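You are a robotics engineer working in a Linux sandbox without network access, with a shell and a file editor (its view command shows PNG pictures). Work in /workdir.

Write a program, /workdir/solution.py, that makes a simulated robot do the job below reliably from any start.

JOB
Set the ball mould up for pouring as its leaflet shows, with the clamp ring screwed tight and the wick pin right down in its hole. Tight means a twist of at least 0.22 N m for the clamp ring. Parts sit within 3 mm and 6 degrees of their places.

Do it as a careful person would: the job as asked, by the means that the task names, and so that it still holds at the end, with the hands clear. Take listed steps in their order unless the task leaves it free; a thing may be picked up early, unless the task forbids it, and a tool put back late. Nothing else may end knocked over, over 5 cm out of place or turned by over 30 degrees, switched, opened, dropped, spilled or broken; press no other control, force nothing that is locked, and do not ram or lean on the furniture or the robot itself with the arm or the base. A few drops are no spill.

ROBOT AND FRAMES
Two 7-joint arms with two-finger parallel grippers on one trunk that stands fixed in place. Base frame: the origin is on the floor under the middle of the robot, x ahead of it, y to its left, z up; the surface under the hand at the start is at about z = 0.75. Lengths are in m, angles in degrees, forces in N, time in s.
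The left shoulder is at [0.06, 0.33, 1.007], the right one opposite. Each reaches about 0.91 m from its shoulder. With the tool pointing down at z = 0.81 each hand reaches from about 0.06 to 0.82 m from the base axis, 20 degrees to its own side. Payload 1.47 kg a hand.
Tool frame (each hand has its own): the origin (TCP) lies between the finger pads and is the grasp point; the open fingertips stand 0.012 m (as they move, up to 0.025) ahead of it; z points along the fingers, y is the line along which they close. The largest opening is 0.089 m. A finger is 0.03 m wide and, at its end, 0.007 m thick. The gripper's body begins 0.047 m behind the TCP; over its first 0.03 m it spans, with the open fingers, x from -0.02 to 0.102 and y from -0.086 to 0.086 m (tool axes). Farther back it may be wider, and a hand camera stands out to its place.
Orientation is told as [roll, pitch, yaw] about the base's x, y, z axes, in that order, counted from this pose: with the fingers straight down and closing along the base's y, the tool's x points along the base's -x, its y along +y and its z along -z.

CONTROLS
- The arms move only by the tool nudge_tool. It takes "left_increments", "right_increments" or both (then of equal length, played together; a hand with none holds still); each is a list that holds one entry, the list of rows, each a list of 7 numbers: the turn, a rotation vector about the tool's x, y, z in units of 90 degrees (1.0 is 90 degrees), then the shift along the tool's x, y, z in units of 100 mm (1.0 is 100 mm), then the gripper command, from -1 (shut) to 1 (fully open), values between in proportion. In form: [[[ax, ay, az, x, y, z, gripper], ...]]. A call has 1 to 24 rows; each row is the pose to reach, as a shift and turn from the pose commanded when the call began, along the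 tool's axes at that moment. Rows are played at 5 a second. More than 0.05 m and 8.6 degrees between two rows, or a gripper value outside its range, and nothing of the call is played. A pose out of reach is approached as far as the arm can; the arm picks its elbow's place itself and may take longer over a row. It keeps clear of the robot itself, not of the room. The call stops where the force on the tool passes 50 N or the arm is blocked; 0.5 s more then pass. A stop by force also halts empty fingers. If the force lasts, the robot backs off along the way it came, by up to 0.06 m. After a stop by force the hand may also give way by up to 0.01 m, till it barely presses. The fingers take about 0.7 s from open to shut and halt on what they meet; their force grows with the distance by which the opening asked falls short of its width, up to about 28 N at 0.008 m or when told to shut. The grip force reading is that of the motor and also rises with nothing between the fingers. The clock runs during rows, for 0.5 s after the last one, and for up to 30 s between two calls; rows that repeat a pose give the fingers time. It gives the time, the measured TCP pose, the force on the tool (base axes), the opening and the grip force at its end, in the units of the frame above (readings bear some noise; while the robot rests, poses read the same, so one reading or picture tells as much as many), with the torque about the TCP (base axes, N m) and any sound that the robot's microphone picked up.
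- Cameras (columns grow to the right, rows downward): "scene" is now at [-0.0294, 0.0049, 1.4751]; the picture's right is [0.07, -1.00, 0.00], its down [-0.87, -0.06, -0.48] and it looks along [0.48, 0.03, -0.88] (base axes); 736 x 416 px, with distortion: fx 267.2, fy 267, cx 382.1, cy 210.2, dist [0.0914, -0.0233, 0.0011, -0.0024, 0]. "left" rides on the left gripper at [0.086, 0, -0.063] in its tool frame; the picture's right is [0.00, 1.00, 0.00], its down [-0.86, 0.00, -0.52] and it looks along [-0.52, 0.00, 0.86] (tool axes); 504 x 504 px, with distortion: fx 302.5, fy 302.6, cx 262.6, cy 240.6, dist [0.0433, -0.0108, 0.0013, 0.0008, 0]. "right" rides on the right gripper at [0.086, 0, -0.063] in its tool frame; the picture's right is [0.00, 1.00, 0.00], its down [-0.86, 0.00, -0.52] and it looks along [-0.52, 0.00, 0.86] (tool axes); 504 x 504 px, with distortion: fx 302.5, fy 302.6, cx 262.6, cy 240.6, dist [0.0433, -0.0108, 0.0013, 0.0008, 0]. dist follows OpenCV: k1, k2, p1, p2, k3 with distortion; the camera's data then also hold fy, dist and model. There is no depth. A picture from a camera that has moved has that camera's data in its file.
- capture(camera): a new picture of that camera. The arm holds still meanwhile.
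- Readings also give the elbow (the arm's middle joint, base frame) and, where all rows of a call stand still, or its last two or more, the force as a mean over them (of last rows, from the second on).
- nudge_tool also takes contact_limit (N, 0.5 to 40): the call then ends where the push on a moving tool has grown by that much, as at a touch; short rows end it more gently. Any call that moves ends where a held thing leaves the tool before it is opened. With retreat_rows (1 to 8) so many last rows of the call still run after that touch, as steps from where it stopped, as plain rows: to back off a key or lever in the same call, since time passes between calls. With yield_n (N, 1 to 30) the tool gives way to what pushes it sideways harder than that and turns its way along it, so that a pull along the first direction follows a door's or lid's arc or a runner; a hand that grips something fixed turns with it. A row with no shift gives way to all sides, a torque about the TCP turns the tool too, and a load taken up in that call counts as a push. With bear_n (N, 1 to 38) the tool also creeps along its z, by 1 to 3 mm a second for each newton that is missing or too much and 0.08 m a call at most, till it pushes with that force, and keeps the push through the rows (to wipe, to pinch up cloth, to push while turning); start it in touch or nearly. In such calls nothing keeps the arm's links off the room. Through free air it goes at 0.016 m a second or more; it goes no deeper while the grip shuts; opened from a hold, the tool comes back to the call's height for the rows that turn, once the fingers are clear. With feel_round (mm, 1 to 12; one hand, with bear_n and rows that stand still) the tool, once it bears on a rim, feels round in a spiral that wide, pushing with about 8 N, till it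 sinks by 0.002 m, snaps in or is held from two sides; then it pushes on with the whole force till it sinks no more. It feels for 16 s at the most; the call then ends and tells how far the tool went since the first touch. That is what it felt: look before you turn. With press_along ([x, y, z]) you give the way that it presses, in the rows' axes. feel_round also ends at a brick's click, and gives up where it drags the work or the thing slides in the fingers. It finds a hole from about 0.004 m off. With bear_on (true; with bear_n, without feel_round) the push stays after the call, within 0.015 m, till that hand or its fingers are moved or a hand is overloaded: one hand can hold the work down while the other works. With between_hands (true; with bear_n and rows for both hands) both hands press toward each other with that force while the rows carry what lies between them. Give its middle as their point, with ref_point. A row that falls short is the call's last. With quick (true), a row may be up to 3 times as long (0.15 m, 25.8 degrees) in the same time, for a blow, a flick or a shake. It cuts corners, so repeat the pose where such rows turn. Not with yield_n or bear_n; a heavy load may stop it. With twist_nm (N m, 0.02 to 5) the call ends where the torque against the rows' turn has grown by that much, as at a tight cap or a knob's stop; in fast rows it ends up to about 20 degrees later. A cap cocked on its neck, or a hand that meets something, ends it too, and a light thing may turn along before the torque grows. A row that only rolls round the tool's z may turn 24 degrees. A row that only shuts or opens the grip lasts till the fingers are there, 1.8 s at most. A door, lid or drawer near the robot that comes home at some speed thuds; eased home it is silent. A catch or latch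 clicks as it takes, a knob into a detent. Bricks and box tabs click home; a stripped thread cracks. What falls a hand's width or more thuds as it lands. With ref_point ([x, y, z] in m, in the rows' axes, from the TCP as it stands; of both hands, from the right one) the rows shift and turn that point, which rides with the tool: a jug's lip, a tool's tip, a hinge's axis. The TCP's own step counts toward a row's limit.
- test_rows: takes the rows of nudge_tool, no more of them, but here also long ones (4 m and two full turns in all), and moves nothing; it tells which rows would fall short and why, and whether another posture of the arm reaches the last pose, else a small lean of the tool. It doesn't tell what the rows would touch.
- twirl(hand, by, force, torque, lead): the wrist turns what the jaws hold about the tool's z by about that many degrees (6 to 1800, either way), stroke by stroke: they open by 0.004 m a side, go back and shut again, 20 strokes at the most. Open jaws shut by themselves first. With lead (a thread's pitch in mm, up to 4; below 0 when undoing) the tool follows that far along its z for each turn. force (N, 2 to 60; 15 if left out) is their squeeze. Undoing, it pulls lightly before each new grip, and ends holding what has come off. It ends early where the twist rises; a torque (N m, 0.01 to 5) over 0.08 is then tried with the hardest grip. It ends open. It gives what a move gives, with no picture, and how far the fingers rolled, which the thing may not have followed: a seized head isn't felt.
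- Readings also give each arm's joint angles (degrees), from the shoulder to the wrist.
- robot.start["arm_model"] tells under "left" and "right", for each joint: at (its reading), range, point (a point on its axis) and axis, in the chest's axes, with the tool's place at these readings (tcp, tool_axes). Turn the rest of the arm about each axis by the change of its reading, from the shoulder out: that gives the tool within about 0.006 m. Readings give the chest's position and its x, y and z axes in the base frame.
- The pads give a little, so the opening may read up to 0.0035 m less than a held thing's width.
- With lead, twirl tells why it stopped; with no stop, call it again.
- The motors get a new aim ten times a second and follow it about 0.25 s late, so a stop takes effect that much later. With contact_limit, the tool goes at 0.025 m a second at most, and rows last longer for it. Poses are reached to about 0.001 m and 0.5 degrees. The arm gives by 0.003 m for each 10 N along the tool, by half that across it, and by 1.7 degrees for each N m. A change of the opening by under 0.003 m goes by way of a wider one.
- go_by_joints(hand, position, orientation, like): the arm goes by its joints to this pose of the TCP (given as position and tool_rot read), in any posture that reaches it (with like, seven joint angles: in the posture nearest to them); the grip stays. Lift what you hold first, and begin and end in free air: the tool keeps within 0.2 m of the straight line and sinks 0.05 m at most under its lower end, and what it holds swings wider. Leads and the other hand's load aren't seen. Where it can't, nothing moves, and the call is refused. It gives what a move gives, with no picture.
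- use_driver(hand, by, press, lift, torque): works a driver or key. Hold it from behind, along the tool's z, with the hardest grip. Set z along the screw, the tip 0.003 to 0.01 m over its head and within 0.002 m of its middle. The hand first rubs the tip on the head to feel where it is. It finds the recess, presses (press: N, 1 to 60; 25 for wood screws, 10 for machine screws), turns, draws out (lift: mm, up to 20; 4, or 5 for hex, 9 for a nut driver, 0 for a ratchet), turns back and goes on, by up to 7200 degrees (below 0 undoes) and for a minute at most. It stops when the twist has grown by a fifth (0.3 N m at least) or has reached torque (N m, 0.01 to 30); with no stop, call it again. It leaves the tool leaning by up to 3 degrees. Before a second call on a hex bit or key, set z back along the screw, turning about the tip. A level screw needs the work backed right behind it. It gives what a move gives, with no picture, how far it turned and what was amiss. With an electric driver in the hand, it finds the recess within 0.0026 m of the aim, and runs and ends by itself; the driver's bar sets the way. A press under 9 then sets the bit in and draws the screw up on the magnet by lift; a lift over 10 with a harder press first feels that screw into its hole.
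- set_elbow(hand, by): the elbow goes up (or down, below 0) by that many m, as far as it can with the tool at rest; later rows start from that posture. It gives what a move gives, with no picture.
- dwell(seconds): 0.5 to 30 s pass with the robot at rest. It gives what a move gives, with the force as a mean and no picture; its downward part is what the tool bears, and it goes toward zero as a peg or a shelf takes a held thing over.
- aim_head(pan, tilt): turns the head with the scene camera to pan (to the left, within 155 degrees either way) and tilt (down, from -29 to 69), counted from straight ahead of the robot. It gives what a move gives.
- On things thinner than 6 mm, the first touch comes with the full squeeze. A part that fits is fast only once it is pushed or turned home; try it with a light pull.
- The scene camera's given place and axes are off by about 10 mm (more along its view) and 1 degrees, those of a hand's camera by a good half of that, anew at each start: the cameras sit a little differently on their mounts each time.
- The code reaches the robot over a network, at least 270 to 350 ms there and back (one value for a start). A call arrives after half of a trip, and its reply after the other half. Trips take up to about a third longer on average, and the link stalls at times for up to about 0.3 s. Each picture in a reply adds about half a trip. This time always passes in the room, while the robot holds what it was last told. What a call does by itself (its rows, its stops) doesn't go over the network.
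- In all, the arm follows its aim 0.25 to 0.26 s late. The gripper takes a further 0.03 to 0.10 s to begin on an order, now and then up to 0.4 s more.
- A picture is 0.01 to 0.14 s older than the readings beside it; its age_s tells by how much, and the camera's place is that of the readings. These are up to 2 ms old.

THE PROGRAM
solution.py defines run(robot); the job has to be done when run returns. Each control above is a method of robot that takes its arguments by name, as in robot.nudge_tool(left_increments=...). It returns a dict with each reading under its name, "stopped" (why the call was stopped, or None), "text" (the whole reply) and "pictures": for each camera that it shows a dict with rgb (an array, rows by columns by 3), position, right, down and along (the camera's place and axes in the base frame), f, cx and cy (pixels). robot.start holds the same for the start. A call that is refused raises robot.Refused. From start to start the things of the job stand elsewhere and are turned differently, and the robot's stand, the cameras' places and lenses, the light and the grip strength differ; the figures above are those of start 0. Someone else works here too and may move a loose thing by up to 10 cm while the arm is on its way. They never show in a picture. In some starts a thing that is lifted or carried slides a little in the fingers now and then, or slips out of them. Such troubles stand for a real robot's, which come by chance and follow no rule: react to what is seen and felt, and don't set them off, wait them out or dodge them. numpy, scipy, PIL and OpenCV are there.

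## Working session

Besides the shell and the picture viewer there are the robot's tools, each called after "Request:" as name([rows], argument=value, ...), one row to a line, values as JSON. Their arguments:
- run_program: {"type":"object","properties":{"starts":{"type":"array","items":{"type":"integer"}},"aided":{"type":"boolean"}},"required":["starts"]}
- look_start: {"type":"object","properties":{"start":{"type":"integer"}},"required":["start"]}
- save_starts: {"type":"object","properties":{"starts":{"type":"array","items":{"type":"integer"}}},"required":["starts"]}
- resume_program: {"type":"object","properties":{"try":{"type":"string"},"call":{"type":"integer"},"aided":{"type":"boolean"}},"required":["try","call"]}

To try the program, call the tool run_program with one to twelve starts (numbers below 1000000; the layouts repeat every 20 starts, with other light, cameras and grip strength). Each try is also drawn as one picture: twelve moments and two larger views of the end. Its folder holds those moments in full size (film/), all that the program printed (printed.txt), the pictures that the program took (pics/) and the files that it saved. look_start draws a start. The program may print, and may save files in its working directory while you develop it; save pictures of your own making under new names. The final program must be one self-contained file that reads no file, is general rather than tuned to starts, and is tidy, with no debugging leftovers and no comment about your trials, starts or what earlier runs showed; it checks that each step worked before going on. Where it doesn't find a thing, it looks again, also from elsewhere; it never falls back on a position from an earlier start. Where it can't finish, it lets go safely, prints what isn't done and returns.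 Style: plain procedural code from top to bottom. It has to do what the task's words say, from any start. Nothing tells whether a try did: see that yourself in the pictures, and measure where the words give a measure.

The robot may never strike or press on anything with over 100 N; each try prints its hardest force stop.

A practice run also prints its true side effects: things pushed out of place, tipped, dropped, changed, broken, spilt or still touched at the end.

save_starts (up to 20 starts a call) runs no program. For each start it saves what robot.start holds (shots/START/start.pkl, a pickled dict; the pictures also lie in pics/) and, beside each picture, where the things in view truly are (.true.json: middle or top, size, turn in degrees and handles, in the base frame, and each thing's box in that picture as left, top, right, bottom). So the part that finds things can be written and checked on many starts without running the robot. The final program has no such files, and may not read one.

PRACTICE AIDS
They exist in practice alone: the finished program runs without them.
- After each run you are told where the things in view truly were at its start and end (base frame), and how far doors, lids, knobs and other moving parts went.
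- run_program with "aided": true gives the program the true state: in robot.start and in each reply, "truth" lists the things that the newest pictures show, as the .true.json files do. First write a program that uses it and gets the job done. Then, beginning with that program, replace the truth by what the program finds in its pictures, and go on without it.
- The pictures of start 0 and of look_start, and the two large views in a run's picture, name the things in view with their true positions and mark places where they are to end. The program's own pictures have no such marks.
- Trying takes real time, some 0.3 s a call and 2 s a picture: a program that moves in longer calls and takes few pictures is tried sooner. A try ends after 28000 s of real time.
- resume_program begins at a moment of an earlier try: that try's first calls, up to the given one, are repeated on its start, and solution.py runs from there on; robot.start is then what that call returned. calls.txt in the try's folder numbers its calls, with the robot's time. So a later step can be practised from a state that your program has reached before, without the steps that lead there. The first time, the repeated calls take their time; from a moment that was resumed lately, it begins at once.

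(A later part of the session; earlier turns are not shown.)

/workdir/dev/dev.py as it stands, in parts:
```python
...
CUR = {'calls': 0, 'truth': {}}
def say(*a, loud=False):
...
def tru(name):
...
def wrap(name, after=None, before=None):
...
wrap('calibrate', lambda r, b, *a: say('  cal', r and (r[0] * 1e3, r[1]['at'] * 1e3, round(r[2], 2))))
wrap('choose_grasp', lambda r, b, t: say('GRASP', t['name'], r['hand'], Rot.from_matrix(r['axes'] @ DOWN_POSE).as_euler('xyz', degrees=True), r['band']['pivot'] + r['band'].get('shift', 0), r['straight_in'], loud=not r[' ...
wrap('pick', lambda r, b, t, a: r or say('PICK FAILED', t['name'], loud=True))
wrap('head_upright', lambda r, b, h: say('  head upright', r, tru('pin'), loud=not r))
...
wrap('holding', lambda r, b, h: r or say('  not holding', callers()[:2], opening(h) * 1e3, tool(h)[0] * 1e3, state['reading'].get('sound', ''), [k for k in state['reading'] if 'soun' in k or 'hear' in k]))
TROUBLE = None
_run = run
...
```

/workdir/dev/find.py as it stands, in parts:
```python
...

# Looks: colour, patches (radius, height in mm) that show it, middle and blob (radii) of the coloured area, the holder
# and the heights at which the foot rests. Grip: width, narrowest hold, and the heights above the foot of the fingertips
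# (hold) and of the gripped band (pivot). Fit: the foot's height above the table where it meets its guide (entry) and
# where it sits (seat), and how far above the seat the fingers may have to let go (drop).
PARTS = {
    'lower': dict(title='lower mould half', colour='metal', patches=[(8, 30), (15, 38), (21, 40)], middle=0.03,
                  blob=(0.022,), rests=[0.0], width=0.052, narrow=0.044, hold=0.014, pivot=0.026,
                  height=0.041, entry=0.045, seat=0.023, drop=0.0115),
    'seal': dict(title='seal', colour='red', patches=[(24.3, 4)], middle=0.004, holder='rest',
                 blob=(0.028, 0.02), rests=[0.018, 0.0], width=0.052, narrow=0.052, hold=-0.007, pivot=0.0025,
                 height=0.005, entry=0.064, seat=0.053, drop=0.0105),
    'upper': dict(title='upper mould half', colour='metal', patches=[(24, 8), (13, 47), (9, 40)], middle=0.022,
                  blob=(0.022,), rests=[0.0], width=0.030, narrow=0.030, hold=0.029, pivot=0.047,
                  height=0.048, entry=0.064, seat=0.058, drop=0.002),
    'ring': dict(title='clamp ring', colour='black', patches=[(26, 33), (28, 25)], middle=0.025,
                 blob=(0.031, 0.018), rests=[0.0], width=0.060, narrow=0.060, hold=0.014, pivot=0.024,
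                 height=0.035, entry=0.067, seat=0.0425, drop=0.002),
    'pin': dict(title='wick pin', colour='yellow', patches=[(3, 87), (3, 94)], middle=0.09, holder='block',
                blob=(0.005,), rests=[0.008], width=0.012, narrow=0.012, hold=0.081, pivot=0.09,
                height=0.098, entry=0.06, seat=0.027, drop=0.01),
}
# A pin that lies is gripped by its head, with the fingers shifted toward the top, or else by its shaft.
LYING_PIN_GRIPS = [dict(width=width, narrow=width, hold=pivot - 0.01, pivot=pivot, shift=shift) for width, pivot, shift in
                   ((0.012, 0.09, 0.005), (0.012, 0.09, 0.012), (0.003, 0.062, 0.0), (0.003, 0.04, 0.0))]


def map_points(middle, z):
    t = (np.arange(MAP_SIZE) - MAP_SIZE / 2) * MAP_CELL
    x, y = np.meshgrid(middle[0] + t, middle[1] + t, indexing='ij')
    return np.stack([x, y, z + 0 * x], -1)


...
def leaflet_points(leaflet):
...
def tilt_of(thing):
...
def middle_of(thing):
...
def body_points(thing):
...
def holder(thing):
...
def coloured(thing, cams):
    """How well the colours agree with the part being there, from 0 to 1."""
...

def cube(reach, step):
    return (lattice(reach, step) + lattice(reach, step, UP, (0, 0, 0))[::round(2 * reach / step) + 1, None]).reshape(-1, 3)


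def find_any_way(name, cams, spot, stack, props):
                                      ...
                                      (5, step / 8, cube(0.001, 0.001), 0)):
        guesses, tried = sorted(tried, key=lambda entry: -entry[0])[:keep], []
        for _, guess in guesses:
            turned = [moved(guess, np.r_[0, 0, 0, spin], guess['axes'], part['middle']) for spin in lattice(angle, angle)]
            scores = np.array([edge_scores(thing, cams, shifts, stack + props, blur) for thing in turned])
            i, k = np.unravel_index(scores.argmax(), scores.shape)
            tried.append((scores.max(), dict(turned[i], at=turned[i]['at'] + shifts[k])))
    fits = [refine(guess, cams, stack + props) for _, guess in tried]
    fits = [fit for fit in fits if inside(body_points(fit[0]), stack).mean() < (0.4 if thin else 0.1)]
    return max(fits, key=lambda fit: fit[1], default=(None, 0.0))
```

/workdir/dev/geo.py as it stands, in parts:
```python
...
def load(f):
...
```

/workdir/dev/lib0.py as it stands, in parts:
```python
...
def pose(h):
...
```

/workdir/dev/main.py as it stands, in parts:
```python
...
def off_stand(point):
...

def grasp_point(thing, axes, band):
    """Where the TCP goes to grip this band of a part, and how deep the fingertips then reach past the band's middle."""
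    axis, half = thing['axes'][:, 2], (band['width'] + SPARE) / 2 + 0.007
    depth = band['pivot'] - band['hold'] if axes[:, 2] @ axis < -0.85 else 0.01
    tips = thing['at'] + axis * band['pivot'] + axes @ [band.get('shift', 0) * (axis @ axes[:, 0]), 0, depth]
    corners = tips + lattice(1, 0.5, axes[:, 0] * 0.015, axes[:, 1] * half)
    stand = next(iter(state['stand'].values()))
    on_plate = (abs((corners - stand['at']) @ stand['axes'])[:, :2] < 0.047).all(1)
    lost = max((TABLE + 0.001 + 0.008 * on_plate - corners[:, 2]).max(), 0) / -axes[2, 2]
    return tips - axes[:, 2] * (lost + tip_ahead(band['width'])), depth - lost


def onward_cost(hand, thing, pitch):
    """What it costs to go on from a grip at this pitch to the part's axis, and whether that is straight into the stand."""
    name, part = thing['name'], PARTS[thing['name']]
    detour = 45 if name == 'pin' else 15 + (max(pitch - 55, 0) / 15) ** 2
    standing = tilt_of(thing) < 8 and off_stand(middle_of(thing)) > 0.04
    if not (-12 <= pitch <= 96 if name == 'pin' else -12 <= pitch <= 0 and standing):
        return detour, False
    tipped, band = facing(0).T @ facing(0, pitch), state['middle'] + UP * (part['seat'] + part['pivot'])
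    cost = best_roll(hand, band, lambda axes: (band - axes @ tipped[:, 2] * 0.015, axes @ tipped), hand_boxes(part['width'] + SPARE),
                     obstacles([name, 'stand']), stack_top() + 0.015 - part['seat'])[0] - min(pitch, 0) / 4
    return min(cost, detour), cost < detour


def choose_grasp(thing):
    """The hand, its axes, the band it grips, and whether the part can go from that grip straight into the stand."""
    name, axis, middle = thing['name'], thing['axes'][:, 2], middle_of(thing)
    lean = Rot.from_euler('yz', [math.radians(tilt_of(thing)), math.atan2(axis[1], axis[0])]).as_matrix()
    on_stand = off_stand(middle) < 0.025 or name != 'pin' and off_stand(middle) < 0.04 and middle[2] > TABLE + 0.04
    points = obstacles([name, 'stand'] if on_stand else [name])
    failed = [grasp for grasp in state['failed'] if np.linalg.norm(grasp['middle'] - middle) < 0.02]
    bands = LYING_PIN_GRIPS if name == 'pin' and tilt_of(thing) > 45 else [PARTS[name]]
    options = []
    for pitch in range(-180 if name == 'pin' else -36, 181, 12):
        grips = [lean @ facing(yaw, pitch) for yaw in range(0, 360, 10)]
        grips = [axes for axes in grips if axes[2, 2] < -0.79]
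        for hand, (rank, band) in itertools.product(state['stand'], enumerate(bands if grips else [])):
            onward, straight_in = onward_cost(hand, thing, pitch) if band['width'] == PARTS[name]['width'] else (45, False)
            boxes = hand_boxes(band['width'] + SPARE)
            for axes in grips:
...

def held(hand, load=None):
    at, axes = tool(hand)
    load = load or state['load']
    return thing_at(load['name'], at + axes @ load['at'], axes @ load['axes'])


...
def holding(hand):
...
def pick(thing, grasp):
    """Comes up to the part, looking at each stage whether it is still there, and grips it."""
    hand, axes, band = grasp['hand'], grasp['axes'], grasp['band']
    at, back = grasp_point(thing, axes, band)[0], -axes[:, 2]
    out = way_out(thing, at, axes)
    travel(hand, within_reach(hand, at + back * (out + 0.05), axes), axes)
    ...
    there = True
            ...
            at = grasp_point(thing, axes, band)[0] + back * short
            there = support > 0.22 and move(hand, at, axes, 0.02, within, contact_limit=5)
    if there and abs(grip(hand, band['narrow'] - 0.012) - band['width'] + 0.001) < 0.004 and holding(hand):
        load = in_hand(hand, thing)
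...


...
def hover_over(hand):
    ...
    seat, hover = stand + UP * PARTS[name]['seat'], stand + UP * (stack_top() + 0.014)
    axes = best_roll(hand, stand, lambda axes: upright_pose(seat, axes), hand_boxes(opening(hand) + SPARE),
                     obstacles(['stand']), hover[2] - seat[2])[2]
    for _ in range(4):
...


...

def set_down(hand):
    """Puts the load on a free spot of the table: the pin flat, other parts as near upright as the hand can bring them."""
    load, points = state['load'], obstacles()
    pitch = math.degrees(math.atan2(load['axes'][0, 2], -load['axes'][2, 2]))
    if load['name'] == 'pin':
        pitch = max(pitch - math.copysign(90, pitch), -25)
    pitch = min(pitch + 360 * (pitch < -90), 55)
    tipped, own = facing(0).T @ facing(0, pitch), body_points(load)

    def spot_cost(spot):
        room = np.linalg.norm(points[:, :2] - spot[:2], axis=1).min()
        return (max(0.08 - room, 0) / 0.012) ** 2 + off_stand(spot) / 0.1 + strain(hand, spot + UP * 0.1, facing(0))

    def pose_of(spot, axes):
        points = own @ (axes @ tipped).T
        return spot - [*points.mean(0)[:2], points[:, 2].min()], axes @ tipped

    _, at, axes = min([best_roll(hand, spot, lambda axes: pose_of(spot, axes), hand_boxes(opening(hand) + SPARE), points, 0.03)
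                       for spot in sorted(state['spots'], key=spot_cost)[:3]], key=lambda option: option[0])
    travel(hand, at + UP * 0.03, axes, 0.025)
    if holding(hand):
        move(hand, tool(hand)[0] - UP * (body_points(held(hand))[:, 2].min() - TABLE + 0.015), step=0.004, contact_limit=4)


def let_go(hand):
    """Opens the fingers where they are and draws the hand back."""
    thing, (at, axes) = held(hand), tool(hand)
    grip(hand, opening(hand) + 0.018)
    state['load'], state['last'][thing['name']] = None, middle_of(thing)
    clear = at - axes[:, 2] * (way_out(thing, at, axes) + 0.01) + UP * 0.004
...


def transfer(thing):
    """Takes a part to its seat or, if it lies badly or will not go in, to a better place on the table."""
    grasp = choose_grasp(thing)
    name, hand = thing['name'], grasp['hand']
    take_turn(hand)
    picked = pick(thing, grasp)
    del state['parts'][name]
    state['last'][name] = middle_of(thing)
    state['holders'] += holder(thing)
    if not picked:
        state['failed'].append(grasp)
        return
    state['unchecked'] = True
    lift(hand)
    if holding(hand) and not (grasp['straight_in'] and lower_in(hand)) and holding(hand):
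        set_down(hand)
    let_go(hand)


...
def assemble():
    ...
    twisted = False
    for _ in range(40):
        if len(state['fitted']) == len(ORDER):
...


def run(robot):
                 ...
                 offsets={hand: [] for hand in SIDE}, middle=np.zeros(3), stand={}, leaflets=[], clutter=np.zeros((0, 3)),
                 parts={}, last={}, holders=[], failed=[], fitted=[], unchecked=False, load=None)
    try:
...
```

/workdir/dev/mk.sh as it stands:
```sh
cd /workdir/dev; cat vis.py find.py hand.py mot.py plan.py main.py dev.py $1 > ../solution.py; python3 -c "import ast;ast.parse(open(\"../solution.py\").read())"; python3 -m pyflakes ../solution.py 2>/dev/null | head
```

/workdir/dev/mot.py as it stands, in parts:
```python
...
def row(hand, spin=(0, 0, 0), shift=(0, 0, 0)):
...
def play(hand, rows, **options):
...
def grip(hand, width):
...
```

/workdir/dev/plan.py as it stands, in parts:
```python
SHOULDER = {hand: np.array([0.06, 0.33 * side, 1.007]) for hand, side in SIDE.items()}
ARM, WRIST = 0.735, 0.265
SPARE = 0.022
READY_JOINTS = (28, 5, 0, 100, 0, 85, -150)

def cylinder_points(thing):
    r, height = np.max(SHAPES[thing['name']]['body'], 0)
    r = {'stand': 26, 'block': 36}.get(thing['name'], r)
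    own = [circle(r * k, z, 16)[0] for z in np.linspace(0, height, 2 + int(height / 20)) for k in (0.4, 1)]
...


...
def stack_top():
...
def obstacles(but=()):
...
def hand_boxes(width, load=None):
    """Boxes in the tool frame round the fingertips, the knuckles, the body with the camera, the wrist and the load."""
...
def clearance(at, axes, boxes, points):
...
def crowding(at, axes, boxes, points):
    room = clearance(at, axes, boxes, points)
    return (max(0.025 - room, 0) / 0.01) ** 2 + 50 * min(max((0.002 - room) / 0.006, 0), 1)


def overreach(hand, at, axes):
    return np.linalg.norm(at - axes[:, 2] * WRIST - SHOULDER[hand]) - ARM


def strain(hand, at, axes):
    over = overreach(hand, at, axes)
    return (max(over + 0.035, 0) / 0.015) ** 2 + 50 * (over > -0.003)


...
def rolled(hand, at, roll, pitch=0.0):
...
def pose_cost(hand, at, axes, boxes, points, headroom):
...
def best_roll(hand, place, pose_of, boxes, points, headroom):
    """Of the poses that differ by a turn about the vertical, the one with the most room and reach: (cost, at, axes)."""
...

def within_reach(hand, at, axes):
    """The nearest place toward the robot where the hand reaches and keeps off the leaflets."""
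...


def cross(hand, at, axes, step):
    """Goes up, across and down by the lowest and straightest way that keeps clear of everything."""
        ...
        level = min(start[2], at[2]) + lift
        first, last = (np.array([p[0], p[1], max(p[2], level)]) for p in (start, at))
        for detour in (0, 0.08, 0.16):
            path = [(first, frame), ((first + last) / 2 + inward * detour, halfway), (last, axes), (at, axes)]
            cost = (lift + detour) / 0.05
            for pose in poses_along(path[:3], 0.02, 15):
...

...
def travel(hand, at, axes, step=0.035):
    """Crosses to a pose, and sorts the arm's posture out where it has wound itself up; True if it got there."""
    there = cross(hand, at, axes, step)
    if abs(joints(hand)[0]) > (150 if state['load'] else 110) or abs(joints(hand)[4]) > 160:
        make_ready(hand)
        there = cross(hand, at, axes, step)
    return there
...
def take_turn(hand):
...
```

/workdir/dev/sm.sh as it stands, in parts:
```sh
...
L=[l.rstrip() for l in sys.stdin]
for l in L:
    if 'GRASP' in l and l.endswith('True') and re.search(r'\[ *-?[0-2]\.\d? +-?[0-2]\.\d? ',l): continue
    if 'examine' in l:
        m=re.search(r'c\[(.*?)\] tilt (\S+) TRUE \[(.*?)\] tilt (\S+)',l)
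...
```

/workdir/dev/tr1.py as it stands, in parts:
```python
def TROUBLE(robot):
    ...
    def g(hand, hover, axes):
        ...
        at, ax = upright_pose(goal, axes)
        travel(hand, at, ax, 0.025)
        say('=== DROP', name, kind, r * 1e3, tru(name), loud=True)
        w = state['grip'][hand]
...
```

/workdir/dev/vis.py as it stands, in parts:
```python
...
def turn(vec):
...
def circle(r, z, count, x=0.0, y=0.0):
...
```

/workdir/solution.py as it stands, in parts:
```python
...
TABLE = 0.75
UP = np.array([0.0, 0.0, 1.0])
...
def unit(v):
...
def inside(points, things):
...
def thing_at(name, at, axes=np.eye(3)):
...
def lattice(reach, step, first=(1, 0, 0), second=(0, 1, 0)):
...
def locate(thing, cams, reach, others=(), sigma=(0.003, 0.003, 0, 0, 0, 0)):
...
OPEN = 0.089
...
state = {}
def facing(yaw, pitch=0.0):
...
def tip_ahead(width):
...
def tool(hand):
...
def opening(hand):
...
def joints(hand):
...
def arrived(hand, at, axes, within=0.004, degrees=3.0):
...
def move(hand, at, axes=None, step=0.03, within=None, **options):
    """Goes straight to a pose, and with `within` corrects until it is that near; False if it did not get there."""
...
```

```bash
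cd /workdir/dev; python3 - <<'E'
s=open('plan.py').read()
s=s.replace("ARM, WRIST = 0.735, 0.265","ARM, WRIST, WRIST_OFFSET = 0.649, 0.247, 0.076")
s=s.replace('''    return np.linalg.norm(at - axes[:, 2] * WRIST - SHOULDER[hand]) - ARM
''','''    x, y, z = (at - SHOULDER[hand]) @ axes
    return math.hypot(math.hypot(x, y) - WRIST_OFFSET, z - WRIST) - ARM
''')
s=s.replace("(max(over + 0.035, 0) / 0.015) ** 2 + 50 * (over > -0.003)","(max(over + 0.03, 0) / 0.012) ** 2 + 100 * (over > -0.004)")
s=s.replace("50 * min(max((0.002 - room) / 0.006, 0), 1)","80 * min(max((0.003 - room) / 0.008, 0), 1)")
open('plan.py','w').write(s)
E
sh mk.sh tr1.py; cat > c2.py <<'E'
import pickle,time,glob
src=open('/workdir/solution.py').read()
g={}; exec(src,g)
import numpy as np
seen=set()
for f in sorted(glob.glob('/workdir/runs/01[345]_*/log.pkl')):
    d=pickle.load(open(f,'rb'))
    g['state'].update(d['state'],reading={'time_s':0},failed=[],fitted=['lower','seal','upper','ring'])
    t=g['thing_at']('pin',[0,0,0]); out=[]
    for hand in ('left','right'):
        for pitch in (87,63):
            F=g['facing']; tipped=F(0).T@F(0,pitch); band=g['state']['middle']+g['UP']*0.117; ob=g['obstacles'](['pin','stand']); bx=g['hand_boxes'](0.034)
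            c,at,ax=g['best_roll'](hand,band,lambda a:(band-a@tipped[:,2]*0.015,a@tipped),bx,ob,0.094)
            out.append('%5.1f r%3.0f c%3.0f o%4.0f'%(c,g['roll_of'](hand,at,ax),1e3*g['clearance'](at,ax,bx,ob),1e3*g['overreach'](hand,at+g['UP']*.094,ax)))
    print(f[14:25],g['state']['middle'][:2]*1e3,' | '.join(out))
E
python3 c2.py
```

```text
013_start15 [459.2  59.4]   1.7 r159 c 40 o-436 |   0.6 r108 c 46 o-259 |   0.5 r 98 c 39 o-147 |   0.3 r 89 c 56 o-109
013_start16 [559.6 109.4]   0.3 r 88 c 48 o-110 |   0.2 r 79 c 40 o -79 |   0.5 r 99 c 29 o -51 |   0.5 r 99 c 79 o -53
013_start17 [560.7 -39.1]   1.0 r109 c 19 o-137 |   0.5 r 99 c 25 o -93 |   0.6 r109 c 26 o-176 |   0.6 r109 c 46 o-174
013_start18 [510.3 -39.6]   2.0 r170 c 50 o-335 |   0.6 r109 c 57 o-171 |   0.3 r 88 c 38 o-119 |   0.2 r 79 c 30 o -88
013_start20 [459.9  10. ]   1.9 r159 c 21 o-406 |   0.8 r119 c 48 o-275 |   0.6 r108 c 29 o-223 |   0.5 r 99 c 35 o-180
013_start21 [560.7 -39.1]   1.7 r160 c 27 o-297 |   0.6 r109 c 36 o-135 |   0.3 r 89 c 37 o -81 |   0.2 r 79 c 33 o -49
014_start3/ [460.8 110.4]   0.5 r 98 c 37 o-232 |   0.3 r 88 c 37 o-197 |   1.0 r129 c 39 o-249 |   0.8 r119 c 37 o-200
014_start4/ [460.4 110.7]   1.4 r149 c 27 o-444 |   0.5 r 98 c 60 o-238 |   0.6 r109 c 35 o-161 |   0.5 r 99 c 29 o-117
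014_start5/ [560.3 -39.7]   1.0 r109 c 19 o-137 |   0.5 r 99 c 25 o -93 |   0.8 r119 c 26 o-222 |   0.6 r109 c 26 o-175
014_start7/ [510.  -39.2]   2.0 r170 c 51 o-335 |   0.6 r109 c 36 o-172 |   0.5 r 98 c 36 o-166 |   0.3 r 89 c 37 o-128
015_start12 [560.3  59.5]   1.5 r149 c 22 o-336 |   0.5 r 99 c 36 o-141 |   0.6 r109 c 47 o-126 |   0.5 r 99 c 46 o -82
015_start5/ [560.4 -39.8]   1.0 r109 c 19 o-137 |   0.5 r 99 c 25 o -93 |   0.8 r119 c 26 o-222 |   0.6 r109 c 26 o-175
015_start6/ [650.1  -0.2]   0.6 r109 c 33 o -88 |   0.5 r 99 c 93 o -43 |   1.2 r139 c 33 o-207 |   1.0 r129 c 23 o-162
015_start9/ [459.8  10.4]   1.7 r159 c 28 o-407 |   0.6 r109 c 31 o-234 |   1.0 r129 c 29 o-313 |   0.8 r119 c 29 o-264
```

```bash
cd /workdir/dev; python3 - <<'E'
s=open('plan.py').read()
s=s.replace("(max(over + 0.03, 0) / 0.012) ** 2 + 100 * (over > -0.004)","(max(over + 0.03, 0) / 0.012) ** 2 + 100 * (over > -0.004) + (min(over + 0.33, 0) / 0.05) ** 2")
s=s.replace("'block': 36}","'block': 38}")
a=s.index('def within_reach'); b=s.index('def cross(')
s=s[:a]+'''def drawn_in(hand, at, axes):
    """The place itself, or one nearer to the shoulder if it is at the limit of the arm's reach."""
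    return at + unit((SHOULDER[hand] - at) * [1, 1, 0]) * 1.1 * max(overreach(hand, at, axes) + 0.012, 0)


def within_reach(hand, at, axes):
    """The nearest place toward the robot where the hand reaches and keeps off the leaflets."""
    at = drawn_in(hand, np.array(at, float), axes)
    for leaflet in state['leaflets'] * 25:
        if clearance(at, axes, hand_boxes(OPEN), leaflet_points(leaflet)) < 0.025:
            at = at - leaflet['axes'][:, 0] * 0.01
    return at


'''+s[b:]
s=s.replace('''        first, last = (np.array([p[0], p[1], max(p[2], level)]) for p in (start, at))
        for detour in (0, 0.08, 0.16):
            path = [(first, frame), ((first + last) / 2 + inward * detour, halfway), (last, axes), (at, axes)]
''','''        first, last = (drawn_in(hand, np.array([*p[:2], level]), turned) if level > p[2] else p
                       for p, turned in ((start, frame), (at, axes)))
        for detour in (0, 0.08, 0.16):
            path = [(first, frame), ((first + last) / 2 + inward * detour, halfway), (last, axes), (at, axes)]
''')
s=s.replace('''    there = cross(hand, at, axes, step)
    if abs(joints(hand)[0]) > (150 if state['load'] else 110) or abs(joints(hand)[4]) > 160:
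''','''    there = cross(hand, at, axes, step)
    stuck = not state['reading']['stopped'] and not arrived(hand, at, axes, 0.02, 10)
    if stuck or abs(joints(hand)[0]) > (150 if state['load'] else 110) or abs(joints(hand)[4]) > 160:
''')
s=s.replace("SPARE = 0.022\n","")
open('plan.py','w').write(s)

s=open('find.py').read()
a=s.index('# Looks: colour'); b=s.index('def map_points')
s=s[:a]+'''# Looks: colour, patches (radius, height in mm) that show it, middle and blob (radii) of the coloured area, the holder
# and the heights at which the foot rests. Grip: width, narrowest hold, gap between the open fingers, and the heights above
# the foot of the fingertips (hold) and of the gripped band (pivot). Fit: the foot's height above the table where it meets
# its guide (entry) and where it sits (seat), and how far above the seat the fingers may have to let go (drop).
PARTS = {
    'lower': dict(title='lower mould half', colour='metal', patches=[(8, 30), (15, 38), (21, 40)], middle=0.03,
                  blob=(0.022,), rests=[0.0], width=0.052, narrow=0.044, gap=0.074, hold=0.014, pivot=0.026,
                  height=0.041, entry=0.045, seat=0.023, drop=0.0115),
    'seal': dict(title='seal', colour='red', patches=[(24.3, 4)], middle=0.004, holder='rest',
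                 blob=(0.028, 0.02), rests=[0.018, 0.0], width=0.052, narrow=0.052, gap=0.074, hold=-0.007, pivot=0.0025,
                 height=0.005, entry=0.064, seat=0.053, drop=0.0105),
    'upper': dict(title='upper mould half', colour='metal', patches=[(24, 8), (13, 47), (9, 40)], middle=0.022,
                  blob=(0.022,), rests=[0.0], width=0.030, narrow=0.030, gap=0.052, hold=0.029, pivot=0.047,
                  height=0.048, entry=0.064, seat=0.058, drop=0.002),
    'ring': dict(title='clamp ring', colour='black', patches=[(26, 33), (28, 25)], middle=0.025,
                 blob=(0.031, 0.018), rests=[0.0], width=0.060, narrow=0.060, gap=0.082, hold=0.014, pivot=0.024,
                 height=0.035, entry=0.067, seat=0.0425, drop=0.002),
    'pin': dict(title='wick pin', colour='yellow', patches=[(3, 87), (3, 94)], middle=0.09, holder='block',
                blob=(0.005,), rests=[0.008], width=0.012, narrow=0.012, gap=0.034, hold=0.081, pivot=0.09,
                height=0.098, entry=0.06, seat=0.027, drop=0.01),
}
# A pin that lies is gripped by its head, with the fingers shifted toward the top, or else by its shaft.
LYING_PIN_GRIPS = [dict(width=width, narrow=width, gap=width + 0.01, hold=pivot - 0.01, pivot=pivot, shift=shift)
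                   for width, pivot, shift in ((0.012, 0.09, 0.005), (0.012, 0.09, 0.012), (0.003, 0.062, 0), (0.003, 0.04, 0))]


'''+s[b:]
s=s.replace('''    fits = [fit for fit in fits if inside(''','''    if thin:
        fits += [lying_flat(guess, cams, stack + props) for _, guess in tried]
    fits = [fit for fit in fits if inside(''')
s=s.replace('''def cube(''','''def lying_flat(pin, cams, others):
    """Fits the pin as lying on the table with its head and its tip; that is likelier than any other pose."""
    axes = Rot.from_euler('yz', [math.radians(87), math.atan2(*pin['axes'][1::-1, 2])]).as_matrix()
    guess = thing_at('pin', np.array([*middle_of(pin)[:2], TABLE + 0.006]) - axes[:, 2] * PARTS['pin']['middle'], axes)
    pin, support = locate(guess, cams, 0.006, others, (0.003, 0.003, 0, 0, 0, 0.05))
    return pin, 1.12 * support * coloured(pin, cams)


def cube(''')
open('find.py','w').write(s)

s=open('main.py').read()
a=s.index('def grasp_point'); b=s.index('def held(')
s=s[:a]+'''def grasp_point(thing, axes, band):
    """Where the TCP goes to grip this band of a part, and how deep the fingertips then reach past the band's middle."""
    axis, stand = thing['axes'][:, 2], next(iter(state['stand'].values()))
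    depth = band['pivot'] - band['hold'] if axes[:, 2] @ axis < -0.85 else 0.01
    tips = thing['at'] + axis * band['pivot'] + axes @ [band.get('shift', 0) * (axis @ axes[:, 0]), 0, depth]
    corners = tips + lattice(1, 0.5, axes[:, 0] * 0.015, axes[:, 1] * (band['gap'] / 2 + 0.007))
    on_plate = (abs((corners - stand['at']) @ stand['axes'])[:, :2] < 0.047).all(1)
    lost = max((TABLE + 0.001 + 0.008 * on_plate - corners[:, 2]).max(), 0) / -axes[2, 2]
    return tips - axes[:, 2] * (lost + tip_ahead(band['width'])), depth - lost


def grip_axes(thing):
    """Yields each pitch to the part's axis with the tool axes that come from above and close across the part."""
    tilt, axis = tilt_of(thing), thing['axes'][:, 2]
    lean = Rot.from_euler('yz', [math.radians(tilt), math.atan2(axis[1], axis[0])]).as_matrix()
    pitches = np.arange(-36, 85, 12) if tilt < 45 else tilt + np.arange(-36, 37, 12)
    for pitch in [*pitches, *-pitches] if thing['name'] == 'pin' and tilt > 45 else pitches:
        grips = [lean @ facing(yaw, pitch) for yaw in range(0, 360, 10)]
        yield pitch, [axes for axes in grips if axes[2, 2] < -0.79]


def onward_cost(hand, thing, band, pitch):
    """What it costs to go on from such a grip, and whether that is straight into the stand or by way of the table."""
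    name, part = thing['name'], PARTS[thing['name']]
    detour = 30 if name == 'pin' else 15 + (max(pitch - 55, 0) / 15) ** 2
    standing = tilt_of(thing) < 8 and off_stand(middle_of(thing)) > 0.04
    if band['width'] != part['width'] or not (-12 <= pitch <= 96 if name == 'pin' else -12 <= pitch <= 0 and standing):
        return detour, False
    tipped, grip_at = facing(0).T @ facing(0, pitch), state['middle'] + UP * (part['seat'] + part['pivot'])
    cost = best_roll(hand, grip_at, lambda axes: (grip_at - axes @ tipped[:, 2] * 0.015, axes @ tipped), hand_boxes(band['gap']),
                     obstacles([name, 'stand']), stack_top() + 0.015 - part['seat'])[0] - min(pitch, 0) / 4
    return min(cost, detour), cost < detour


def choose_grasp(thing):
    """The best hand, axes and band. Where the fingers cannot get deep enough to grip, they rake the part away."""
    name, middle = thing['name'], middle_of(thing)
    on_stand = off_stand(middle) < 0.025 or name != 'pin' and off_stand(middle) < 0.04 and middle[2] > TABLE + 0.04
    points = obstacles([name, 'stand'] if on_stand else [name])
    failed = [grasp for grasp in state['failed'] if np.linalg.norm(grasp['middle'] - middle) < 0.02]
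    bands = LYING_PIN_GRIPS if name == 'pin' and tilt_of(thing) > 45 else [PARTS[name]]
    options = []
    for (pitch, grips), hand, (rank, band) in itertools.product(grip_axes(thing), state['stand'], enumerate(bands)):
        onward, straight_in = onward_cost(hand, thing, band, pitch) if grips else (0, False)
        for axes in grips:
            at, depth = grasp_point(thing, axes, band)
            rake = depth < 0.001 and band['width'] > 0.01
            cost = 45 + 300 * max(-depth - 0.003, 0) * 10 if rake else onward + max(0.002 - depth, 0) / 0.00005 * (name == 'pin')
            cost += pose_cost(hand, at, axes, hand_boxes(band['gap']), points, 0.07) + 0.3 * (hand in state['parked'])
            cost += 4 * rank + 10 * (1 + axes[2, 2]) + abs(pitch) / 100 + max(0.01 - depth, 0) / 0.001
            cost += sum(12 + 15 * (np.trace(grasp['axes'].T @ axes) > 2.8) for grasp in failed if grasp['band'] is band)
            options.append((cost, dict(hand=hand, axes=axes, band=band, straight_in=straight_in, rake=rake, middle=middle)))
    return min(options, key=lambda option: option[0])[1]


'''+s[b:]
s=s.replace("45 + 300 * max(-depth - 0.003, 0) * 10 if rake","45 + max(-depth - 0.003, 0) / 0.0001 if rake")
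s=s.replace("band['width'] + SPARE","band['gap']")
s=s.replace('''            there = support > 0.22 and move(hand, at, axes, 0.02, within, contact_limit=5)
    if there and abs(''','''            there = support > 0.22 and (move(hand, at, axes, 0.02, within, contact_limit=5) or arrived(hand, at, axes, 0.0025))
    if there and grasp['rake']:
        sideways = unit(axes[:, 1] * [1, 1, 0])
        move(hand, at + sideways * math.copysign(0.035, sideways @ (at - state['middle'])), step=0.004, contact_limit=5)
    elif there and abs(''')
s=s.replace("hand_boxes(opening(hand) + SPARE),\n                     obstacles(['stand'])","hand_boxes(PARTS[name]['gap']),\n                     obstacles(['stand'])")
a=s.index('def set_down('); b=s.index('def let_go(')
s=s[:a]+'''def set_down(hand):
    """Puts the load on a free spot of the table, ready for a better grip: the pin flat, other parts as upright as can be."""
    load, points, boxes = state['load'], obstacles(), hand_boxes(opening(hand) + 0.018)
    pitch = math.degrees(math.atan2(load['axes'][0, 2], -load['axes'][2, 2]))
    if load['name'] == 'pin':
        pitch = max(pitch - math.copysign(87, pitch), -25)
    pitch = min(pitch + 360 * (pitch < -90), 55)

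    def spot_cost(spot):
        room = np.linalg.norm(points[:, :2] - spot[:2], axis=1).min()
        return (max(0.08 - room, 0) / 0.012) ** 2 + off_stand(spot) / 0.1 + strain(hand, spot + UP * 0.1, facing(0))

    options = []
    for spot, roll in itertools.product(sorted(state['spots'], key=spot_cost)[:4], range(-20, 311, 10)):
        axes = rolled(hand, spot, roll, pitch)
        body, top = body_points(load) @ axes.T, axes @ load['axes'][:, 2]
        at = spot - [*body.mean(0)[:2], body[:, 2].min()]
        cost = pose_cost(hand, at, axes, boxes, points, 0.03)
        if top[2] < 0.7:
            again = facing(math.degrees(math.atan2(-top[1], -top[0])))
            cost += pose_cost(hand, at + axes @ middle_of(load) + UP * 0.02, again, boxes, points, 0.07)
        options.append((cost, at, axes))
    _, at, axes = min(options, key=lambda option: option[0])
    travel(hand, at + UP * 0.03, axes, 0.025)
    if holding(hand):
        move(hand, tool(hand)[0] - UP * (body_points(held(hand))[:, 2].min() - TABLE + 0.015), step=0.004, contact_limit=4)


'''+s[b:]
s=s.replace("for _ in range(40):","for _ in range(36):")
open('main.py','w').write(s)
s=open('dev.py').read()
s=s.replace("r['straight_in'], loud","'RAKE' * bool(r['rake']), r['straight_in'], loud")
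s=s.replace("wrap('pick', lambda r, b, t, a: r or say('PICK FAILED', t['name'], loud=True))","wrap('pick', lambda r, b, t, a: r or say('PICK FAILED', t['name'], CUR.get('w'), loud=True))\nwrap('grip', lambda r, b, h, w: CUR.update(w=(CUR.get('w', ()) + (round(r * 1e3),))[-3:]))")
open('dev.py','w').write(s)
s=open('sm.sh').read()
s=s.replace('''[:130])
"; tail''','''[:110])
" | head -${2:-22}; tail''')
s=s.replace("    if 'examine' in l:","    if 'LOWER_IN FAILED' in l and prev: prev=False; continue\n    prev='DROP' in l\n    if 'examine' in l and 'NONE' in l: continue\n    if 'cross' in l and 'left the' not in l: continue\n    if 'examine' in l:").replace("for l in L:","prev=False\nfor l in L:")
open('sm.sh','w').write(s)
s=open('tr1.py').read()
s=s.replace("        travel(hand, at, ax, 0.025)\n","        if not travel(hand, at, ax, 0.025): return None\n")
open('tr1.py','w').write(s)
E
grep -n SPARE *.py | grep -v "^old"; sh mk.sh tr1.py; cat > c1.py <<'E'
import pickle,time
src=open('/workdir/solution.py').read()
g={}; exec(src,g)
import numpy as np
for run,k0 in (('014_start5',0),('014_start4',0),('015_start5',20),('015_start12',0),('015_start12',30),('015_start6',0)):
    d=pickle.load(open(f'/workdir/runs/{run}/log.pkl','rb'))
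    g['state'].update(d['state'],reading={'time_s':0},failed=[],fitted=['lower','seal','upper','ring'])
    Ls=[L for L in d['log'] if L['things'] and L.get('name')=='pin' and g['tilt_of'](L['things'][0])>45][k0//3*3:][:3]
    cams=[g['camera'](L['pic'],L['mount']) for L in Ls]
    t,m=g['find_any_way']('pin',cams,Ls[0]['spot'],g['stack_at'](g['state']['stand'][Ls[0]['hand']]),g['state']['holders'])
    print(run,g['ctr'](t),'%.2f'%m,[(x['centre'],x['tilt']) for L in Ls for x in L['truth'] if x['name']=='wick pin'][:1])
    for k in range(3):
        t0=time.time(); r=g['choose_grasp'](t); at,dep=g['grasp_point'](t,r['axes'],r['band']); print('  ',g['OUT'][-1][5:],'%.1f'%(time.time()-t0),'depth %.1f'%(dep*1e3),'clear %.1f'%(1e3*g['clearance'](at,r['axes'],g['hand_boxes'](r['band']['gap']),g['obstacles'](['pin'])))); g['state']['failed'].append(r)
E
python3 c1.py
```

```text
014_start5 pin c[479.8 -40.7 758.8] tilt 80.5 0.69 [([0.479, -0.04, 0.758], 82)]
   GRASP pin right [ -0.  -12.   14.3] 0.06  False 1.6 depth 7.0 clear 13.6
   GRASP pin right [-0.   0.  14.3] 0.04  False 2.1 depth 6.3 clear 11.5
   GRASP pin right [-29.6  -1.3   9.5] 0.06  False 1.9 depth 3.4 clear 13.8
014_start4 pin c[440.9 141.7 765.2] tilt 99.3 0.74 [([0.441, 0.143, 0.765], 101)]
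   GRASP pin right [-9.9 -0.1 21.2] 0.10  False 1.6 depth 2.7 clear 5.7
   GRASP pin right [  0.  -12.   22.8] 0.10 RAKE True 1.7 depth 0.1 clear 8.6
   GRASP pin right [-9.9 -0.1 21.2] 0.10  False 1.7 depth 2.7 clear 5.7
015_start5 pin c[507.4 -29.7 753.9] tilt 87.0 0.76 [([0.508, -0.031, 0.754], 87)]
   GRASP pin left [-30.    0.4  92.6] 0.10 RAKE True 1.8 depth -4.7 clear 6.1
   GRASP pin left [-30.    0.4  92.6] 0.10 RAKE True 2.0 depth -4.6 clear 7.7
   GRASP pin right [ 30.   -0.4 -87.4] 0.10 RAKE False 1.9 depth -4.7 clear 4.0
015_start12 pin c[497.2 226.4 753.9] tilt 87.0 0.75 [([0.496, 0.225, 0.754], 87)]
   GRASP pin left [  0.    0.  118.6] 0.04  False 2.0 depth 2.4 clear 5.7
   GRASP pin left [  0.    0.  118.6] 0.06  False 2.1 depth 3.5 clear 1.5
   GRASP pin left [  0.   -0.  -61.4] 0.04  False 2.0 depth 2.4 clear 5.7
015_start12 pin c[450.3 125.7 753.9] tilt 87.0 0.78 [([0.45, 0.127, 0.754], 87)]
   GRASP pin left [  0.  -12.  -31.8] 0.10  False 1.5 depth 3.0 clear 30.0
   GRASP pin left [  0.  -24.  -31.8] 0.10  False 1.7 depth 3.8 clear 31.7
   GRASP pin left [  0.    0.  -31.8] 0.06  False 1.9 depth 3.5 clear 39.7
015_start6 pin c[610.6 -73.3 755. ] tilt 87.4 0.66 [([0.611, -0.073, 0.754], 87)]
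   GRASP pin left [-10.    0.  -18.3] 0.10  True 1.6 depth 2.8 clear -2.5
   GRASP pin left [-10.    0.  -18.3] 0.10  True 1.4 depth 2.8 clear -3.7
   GRASP pin left [-10.    0.  -18.3] 0.10  True 1.6 depth 2.8 clear -2.5
```

```bash
cd /workdir/dev; python3 - <<'E'
s=open('main.py').read()
s=s.replace('''    """The best hand, axes and band. Where the fingers cannot get deep enough to grip, they rake the part away."""''','''    """The best hand, axes and band for gripping a part, with the cost of that grip."""''')
s=s.replace('''            rake = depth < 0.001 and band['width'] > 0.01
            cost = 45 + max(-depth - 0.003, 0) / 0.0001 if rake else onward + max(0.002 - depth, 0) / 0.00005 * (name == 'pin')
            cost += pose_cost(hand, at, axes, hand_boxes(band['gap']), points, 0.07) + 0.3 * (hand in state['parked'])
            cost += 4 * rank + 10 * (1 + axes[2, 2]) + abs(pitch) / 100 + max(0.01 - depth, 0) / 0.001
''','''            cost = onward + pose_cost(hand, at, axes, hand_boxes(band['gap']), points, 0.07) + 0.3 * (hand in state['parked'])
            cost += 4 * rank + 10 * (1 + axes[2, 2]) + abs(pitch) / 100
            cost += max(0.01 - depth, 0) / 0.001 + max((0.002 if name == 'pin' else 0.001) - depth, 0) / 0.00003
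''')
s=s.replace('''            options.append((cost, dict(hand=hand, axes=axes, band=band, straight_in=straight_in, rake=rake, middle=middle)))
    return min(options, key=lambda option: option[0])[1]
''','''            options.append(dict(cost=cost, hand=hand, axes=axes, band=band, straight_in=straight_in, middle=middle))
    return min(options, key=lambda option: option['cost'])
''')
s=s.replace('''    if there and grasp['rake']:
        sideways = unit(axes[:, 1] * [1, 1, 0])
        move(hand, at + sideways * math.copysign(0.035, sideways @ (at - state['middle'])), step=0.004, contact_limit=5)
    elif there and abs(''','''    if there and abs(''')
s=s.replace("-12 <= pitch <= 96","-12 <= pitch <= 102")
s=s.replace('''def transfer(thing):''','''def drag(pin):
    """Presses the shut fingers on the head of a pin that lies too close to something, and draws it into the open."""
    head, points = middle_of(pin), obstacles(['pin'])

    def room(spot):
        return min(np.linalg.norm((points - spot)[:, :2], axis=1).min(), off_stand(spot) - 0.05)

    way, options = max(circle(1, 0, 24)[0], key=lambda way: room(head + way * 0.03)), []
    for hand, angle in itertools.product(state['stand'], (0.0, 0.2, 0.4)):
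        lean = turn(np.cross(UP, way) * angle)
        above = head + lean[:, 2] * (0.006 + tip_ahead(0))
        cost, at, axes = best_roll(hand, head, lambda axes: (above, lean @ axes), hand_boxes(0), points, 0.05)
        options.append((cost + 10 * angle, hand, at, axes))
    _, hand, at, axes = min(options, key=lambda option: option[0])
    take_turn(hand)
    travel(hand, at - axes[:, 2] * 0.07, axes)
    grip(hand, 0)
    if move(hand, at - axes[:, 2] * 0.006, axes, 0.02, 0.001, contact_limit=4):
        move(hand, at + axes[:, 2] * 0.003, step=0.002, contact_limit=2)
        play(hand, [row(hand, shift=way @ axes * far) for far in np.linspace(0, 0.045, 16)], bear_n=2)
    move(hand, tool(hand)[0] - axes[:, 2] * 0.07)
    grip(hand, OPEN)


def transfer(thing):''')
s=s.replace('''    name, hand = thing['name'], grasp['hand']
    take_turn(hand)
    picked = pick(thing, grasp)
    del state['parts'][name]
    state['last'][name] = middle_of(thing)
    state['holders'] += holder(thing)
    if not picked:
''','''    name, hand = thing['name'], grasp['hand']
    if name == 'pin' and tilt_of(thing) > 45 and grasp['cost'] > 60 + 10 * state['drags']:
        state['drags'] += 1
        drag(thing)
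        picked = False
    else:
        take_turn(hand)
        picked = pick(thing, grasp)
    del state['parts'][name]
    state['last'][name] = middle_of(thing)
    state['holders'] += holder(thing)
    if not picked:
''')
s=s.replace("unchecked=False, load=None","unchecked=False, drags=0, load=None")
open('main.py','w').write(s)
s=open('dev.py').read()
s=s.replace("'RAKE' * bool(r['rake']), ","'cost %.0f' % r['cost'], ")
s=s.replace("TROUBLE = None","wrap('drag', lambda r, b, p: say('DRAG done', tru('pin')))\nTROUBLE = None")
open('dev.py','w').write(s)
s=open('sm.sh').read()
s=s.replace('"DROP\\|','"DRAG\\|DROP\\|')
open('sm.sh','w').write(s)
E
sh mk.sh tr1.py; python3 c1.py | grep -v TRUE
```

```text
014_start5 pin c[479.8 -40.7 758.8] tilt 80.5 0.69 [([0.479, -0.04, 0.758], 82)]
   GRASP pin right [ -0.  -12.   14.3] 0.06 cost 44 False 2.3 depth 7.0 clear 13.6
   GRASP pin right [-0.   0.  14.3] 0.04 cost 49 False 2.2 depth 6.3 clear 11.5
   GRASP pin right [-29.6  -1.3   9.5] 0.06 cost 60 False 2.0 depth 3.4 clear 13.8
014_start4 pin c[440.9 141.7 765.2] tilt 99.3 0.74 [([0.441, 0.143, 0.765], 101)]
   GRASP pin right [-9.9 -0.1 21.2] 0.10 cost 19 True 1.6 depth 2.7 clear 5.7
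   GRASP pin right [-9.9 -0.1 21.2] 0.10 cost 46 True 1.6 depth 2.7 clear 5.7
   GRASP pin right [-10.1 -12.   23.3] 0.10 cost 70 True 1.5 depth 0.3 clear 7.6
015_start5 pin c[507.4 -29.7 753.9] tilt 87.0 0.76 [([0.508, -0.031, 0.754], 87)]
   GRASP pin left [-20.    0.2  92.2] 0.10 cost 196 True 1.6 depth -1.2 clear -3.1
   GRASP pin left [-20.    0.2  92.2] 0.10 cost 213 True 1.7 depth -1.3 clear -5.9
   GRASP pin left [-20.    0.2  92.2] 0.10 cost 223 True 1.8 depth -1.2 clear -3.1
015_start12 pin c[497.2 226.4 753.9] tilt 87.0 0.75 [([0.496, 0.225, 0.754], 87)]
   GRASP pin left [  0.    0.  118.6] 0.04 cost 56 False 2.0 depth 2.4 clear 5.7
   GRASP pin left [  0.    0.  118.6] 0.06 cost 68 False 1.8 depth 3.5 clear 1.5
   GRASP pin left [  0.   -0.  -61.4] 0.04 cost 70 False 1.6 depth 2.4 clear 5.7
015_start12 pin c[450.3 125.7 753.9] tilt 87.0 0.78 [([0.45, 0.127, 0.754], 87)]
   GRASP pin left [  0.  -12.  -31.8] 0.10 cost 39 False 1.8 depth 3.0 clear 30.0
   GRASP pin left [  0.  -24.  -31.8] 0.10 cost 43 False 1.7 depth 3.8 clear 31.7
   GRASP pin left [  0.    0.  -31.8] 0.06 cost 46 False 1.7 depth 3.5 clear 39.7
015_start6 pin c[610.6 -73.3 755. ] tilt 87.4 0.66 [([0.611, -0.073, 0.754], 87)]
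   GRASP pin left [-10.    0.  -18.3] 0.10 cost 76 True 1.7 depth 2.8 clear -2.5
   GRASP pin left [-10.    0.  -18.3] 0.10 cost 85 True 1.7 depth 2.8 clear -3.7
   GRASP pin left [-10.    0.  -18.3] 0.10 cost 103 True 1.9 depth 2.8 clear -2.5
```

Request:
run_program(starts=[5,6,12,4], aided=true)

```text
start 5: the program ran to its end; ended at 779 s after 297 calls; force stops 0; side effects: none; picture: runs/016_start5/film.png
truly, at the start (base frame, m): lower mould half middle [0.431, 0.151, 0.77], turned -128.0 degrees; upper mould half middle [0.425, -0.277, 0.774], turned -106.0 degrees; mould seal middle [0.559, 0.111, 0.77], turned 106.0 degrees; wick pin middle [0.548, -0.139, 0.807], turned 94.0 degrees; clamp ring middle [0.361, -0.016, 0.767], turned 108.0 degrees; pin block middle [0.548, -0.14, 0.767], turned -86.0 degrees; wooden star middle [0.46, 0.305, 0.808], turned -90.0 degrees; advent candle middle [0.54, 0.305, 0.808], turned 90.0 degrees; star block middle [0.5, 0.305, 0.765], turned -90.0 degrees; seal rest middle [0.559, 0.111, 0.761], turned 106.0 degrees; candle cup middle [0.41, 0.442, 0.778], turned 90.0 degrees
truly, at the end (base frame, m): lower mould half middle [0.56, -0.04, 0.793], turned 162.0 degrees; upper mould half middle [0.56, -0.04, 0.832], turned -85.0 degrees; wick pin middle [0.562, -0.04, 0.826], turned -125.0 degrees; clamp ring middle [0.56, -0.04, 0.803], turned 37.0 degrees; candle cup middle [0.41, 0.442, 0.778], turned 90.0 degrees; wooden star middle [0.46, 0.305, 0.808], turned -90.0 degrees; candle cup middle [0.41, 0.494, 0.778], turned 90.0 degrees; candle cup middle [0.41, 0.546, 0.778], turned 90.0 degrees; cup block middle [0.41, 0.52, 0.761], turned -90.0 degrees; candle cup middle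 [0.41, 0.598, 0.778], turned 90.0 degrees; advent candle middle [0.54, 0.305, 0.808], turned 90.0 degrees; star block middle [0.5, 0.305, 0.765], turned -90.0 degrees; stepped holder middle [0.57, 0.52, 0.786], turned -90.0 degrees
The mould is set up.

start 6: the program ran to its end; ended at 1417 s after 572 calls; force stops 0; side effects: none; picture: runs/016_start6/film.png
truly, at the start (base frame, m): lower mould half middle [0.513, -0.04, 0.77], turned 50.0 degrees; upper mould half middle [0.501, 0.063, 0.774], turned -129.0 degrees; mould seal middle [0.636, 0.126, 0.77], turned 66.0 degrees; wick pin middle [0.582, -0.111, 0.807], turned 25.0 degrees; clamp ring middle [0.461, -0.145, 0.767], turned -104.0 degrees; pin block middle [0.581, -0.112, 0.767], turned -155.0 degrees; seal rest middle [0.636, 0.126, 0.761], turned 66.0 degrees; dish ring middle [0.382, -0.481, 0.768], turned -115.0 degrees; ring rest middle [0.382, -0.481, 0.757], turned -135.0 degrees; warmer leg middle [0.509, -0.538, 0.81], turned 45.0 degrees
truly, at the end (base frame, m): lower mould half middle [0.651, 0.0, 0.793], turned 80.0 degrees; upper mould half middle [0.651, 0.0, 0.832], turned -140.0 degrees; wick pin middle [0.651, 0.0, 0.826], turned -55.0 degrees; clamp ring middle [0.651, 0.0, 0.803], turned -132.0 degrees; dish ring middle [0.382, -0.481, 0.768], turned -115.0 degrees; ring rest middle [0.382, -0.481, 0.757], turned -135.0 degrees; warmer leg middle [0.474, -0.573, 0.81], turned 45.0 degrees; warmer leg middle [0.509, -0.538, 0.81], turned 45.0 degrees; leg block middle [0.474, -0.573, 0.761], turned -135.0 degrees
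The mould is set up.

start 12: the program ran to its end; ended at 947 s after 339 calls; force stops 0; side effects: none; picture: runs/016_start12/film.png
truly, at the start (base frame, m): lower mould half middle [0.446, 0.204, 0.77], turned -84.0 degrees; upper mould half middle [0.407, 0.087, 0.774], turned -35.0 degrees; mould seal middle [0.559, 0.207, 0.77], turned 103.0 degrees; wick pin middle [0.473, -0.067, 0.807], turned 63.0 degrees; clamp ring middle [0.378, -0.049, 0.767], turned 31.0 degrees; wooden star middle [0.46, 0.405, 0.808], turned -90.0 degrees; advent candle middle [0.54, 0.405, 0.808], turned 90.0 degrees; seal rest middle [0.559, 0.207, 0.761], turned 103.0 degrees; star block middle [0.5, 0.405, 0.765], turned -90.0 degrees; pin block middle [0.473, -0.068, 0.767], turned -117.0 degrees; candle cup middle [0.41, 0.542, 0.778], turned 90.0 degrees; candle cup middle [0.41, 0.594, 0.778], turned 90.0 degrees; stepped holder middle [0.57, 0.62, 0.786], turned -90.0 degrees; ball mould leaflet middle [0.78, 0.034, 0.883], turned -80.0 degrees; cup block middle [0.41, 0.62, 0.761], turned -90.0 degrees
truly, at the end (base frame, m): upper mould half middle [0.56, 0.06, 0.832], turned -24.0 degrees; wick pin middle [0.561, 0.059, 0.826], turned 70.0 degrees; clamp ring middle [0.56, 0.06, 0.803], turned 27.0 degrees; wooden star middle [0.46, 0.405, 0.808], turned -90.0 degrees; candle cup middle [0.41, 0.542, 0.778], turned 90.0 degrees; advent candle middle [0.54, 0.405, 0.808], turned 90.0 degrees; candle cup middle [0.41, 0.594, 0.778], turned 90.0 degrees; star block middle [0.5, 0.405, 0.765], turned -90.0 degrees; cup block middle [0.41, 0.62, 0.761], turned -90.0 degrees; candle cup middle [0.41, 0.646, 0.778], turned 90.0 degrees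; candle cup middle [0.41, 0.698, 0.778], turned 90.0 degrees
The mould is set up.

start 4: the program ran to its end; ended at 1233 s after 441 calls; force stops 0; side effects: none; picture: runs/016_start4/film.png
truly, at the start (base frame, m): lower mould half middle [0.326, 0.282, 0.77], turned 159.0 degrees; upper mould half middle [0.54, 0.261, 0.774], turned 3.0 degrees; mould seal middle [0.332, 0.184, 0.77], turned 83.0 degrees; wick pin middle [0.521, 0.004, 0.807], turned 94.0 degrees; clamp ring middle [0.405, -0.023, 0.767], turned -126.0 degrees; advent candle middle [0.44, 0.455, 0.808], turned 90.0 degrees; wooden star middle [0.36, 0.455, 0.808], turned -90.0 degrees; star block middle [0.4, 0.455, 0.765], turned -90.0 degrees; stepped holder middle [0.47, 0.67, 0.786], turned -90.0 degrees; candle cup middle [0.31, 0.592, 0.778], turned 90.0 degrees; pin block middle [0.521, 0.003, 0.767], turned -86.0 degrees; candle cup middle [0.31, 0.644, 0.778], turned 90.0 degrees; cup block middle [0.31, 0.67, 0.761], turned -90.0 degrees; candle stairs leaflet middle [0.688, 0.67, 0.883], turned -90.0 degrees; ball mould leaflet middle [0.692, 0.189, 0.883], turned -90.0 degrees; seal rest middle [0.332, 0.184, 0.761], turned 83.0 degrees
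truly, at the end (base frame, m): upper mould half middle [0.46, 0.11, 0.832], turned -15.0 degrees; wick pin middle [0.46, 0.112, 0.826], turned -167.0 degrees; clamp ring middle [0.46, 0.11, 0.803], turned -117.0 degrees; wooden star middle [0.36, 0.455, 0.808], turned -90.0 degrees; advent candle middle [0.44, 0.455, 0.808], turned 90.0 degrees; star block middle [0.4, 0.455, 0.765], turned -90.0 degrees; candle cup middle [0.31, 0.592, 0.778], turned 90.0 degrees; candle cup middle [0.31, 0.644, 0.778], turned 90.0 degrees; seal rest middle [0.332, 0.184, 0.761], turned 83.0 degrees; cup block middle [0.31, 0.67, 0.761], turned -90.0 degrees; candle cup middle [0.31, 0.696, 0.778], turned 90.0 degrees; stepped holder middle [0.47, 0.67, 0.786], turned -90.0 degrees
The mould is set up.
```

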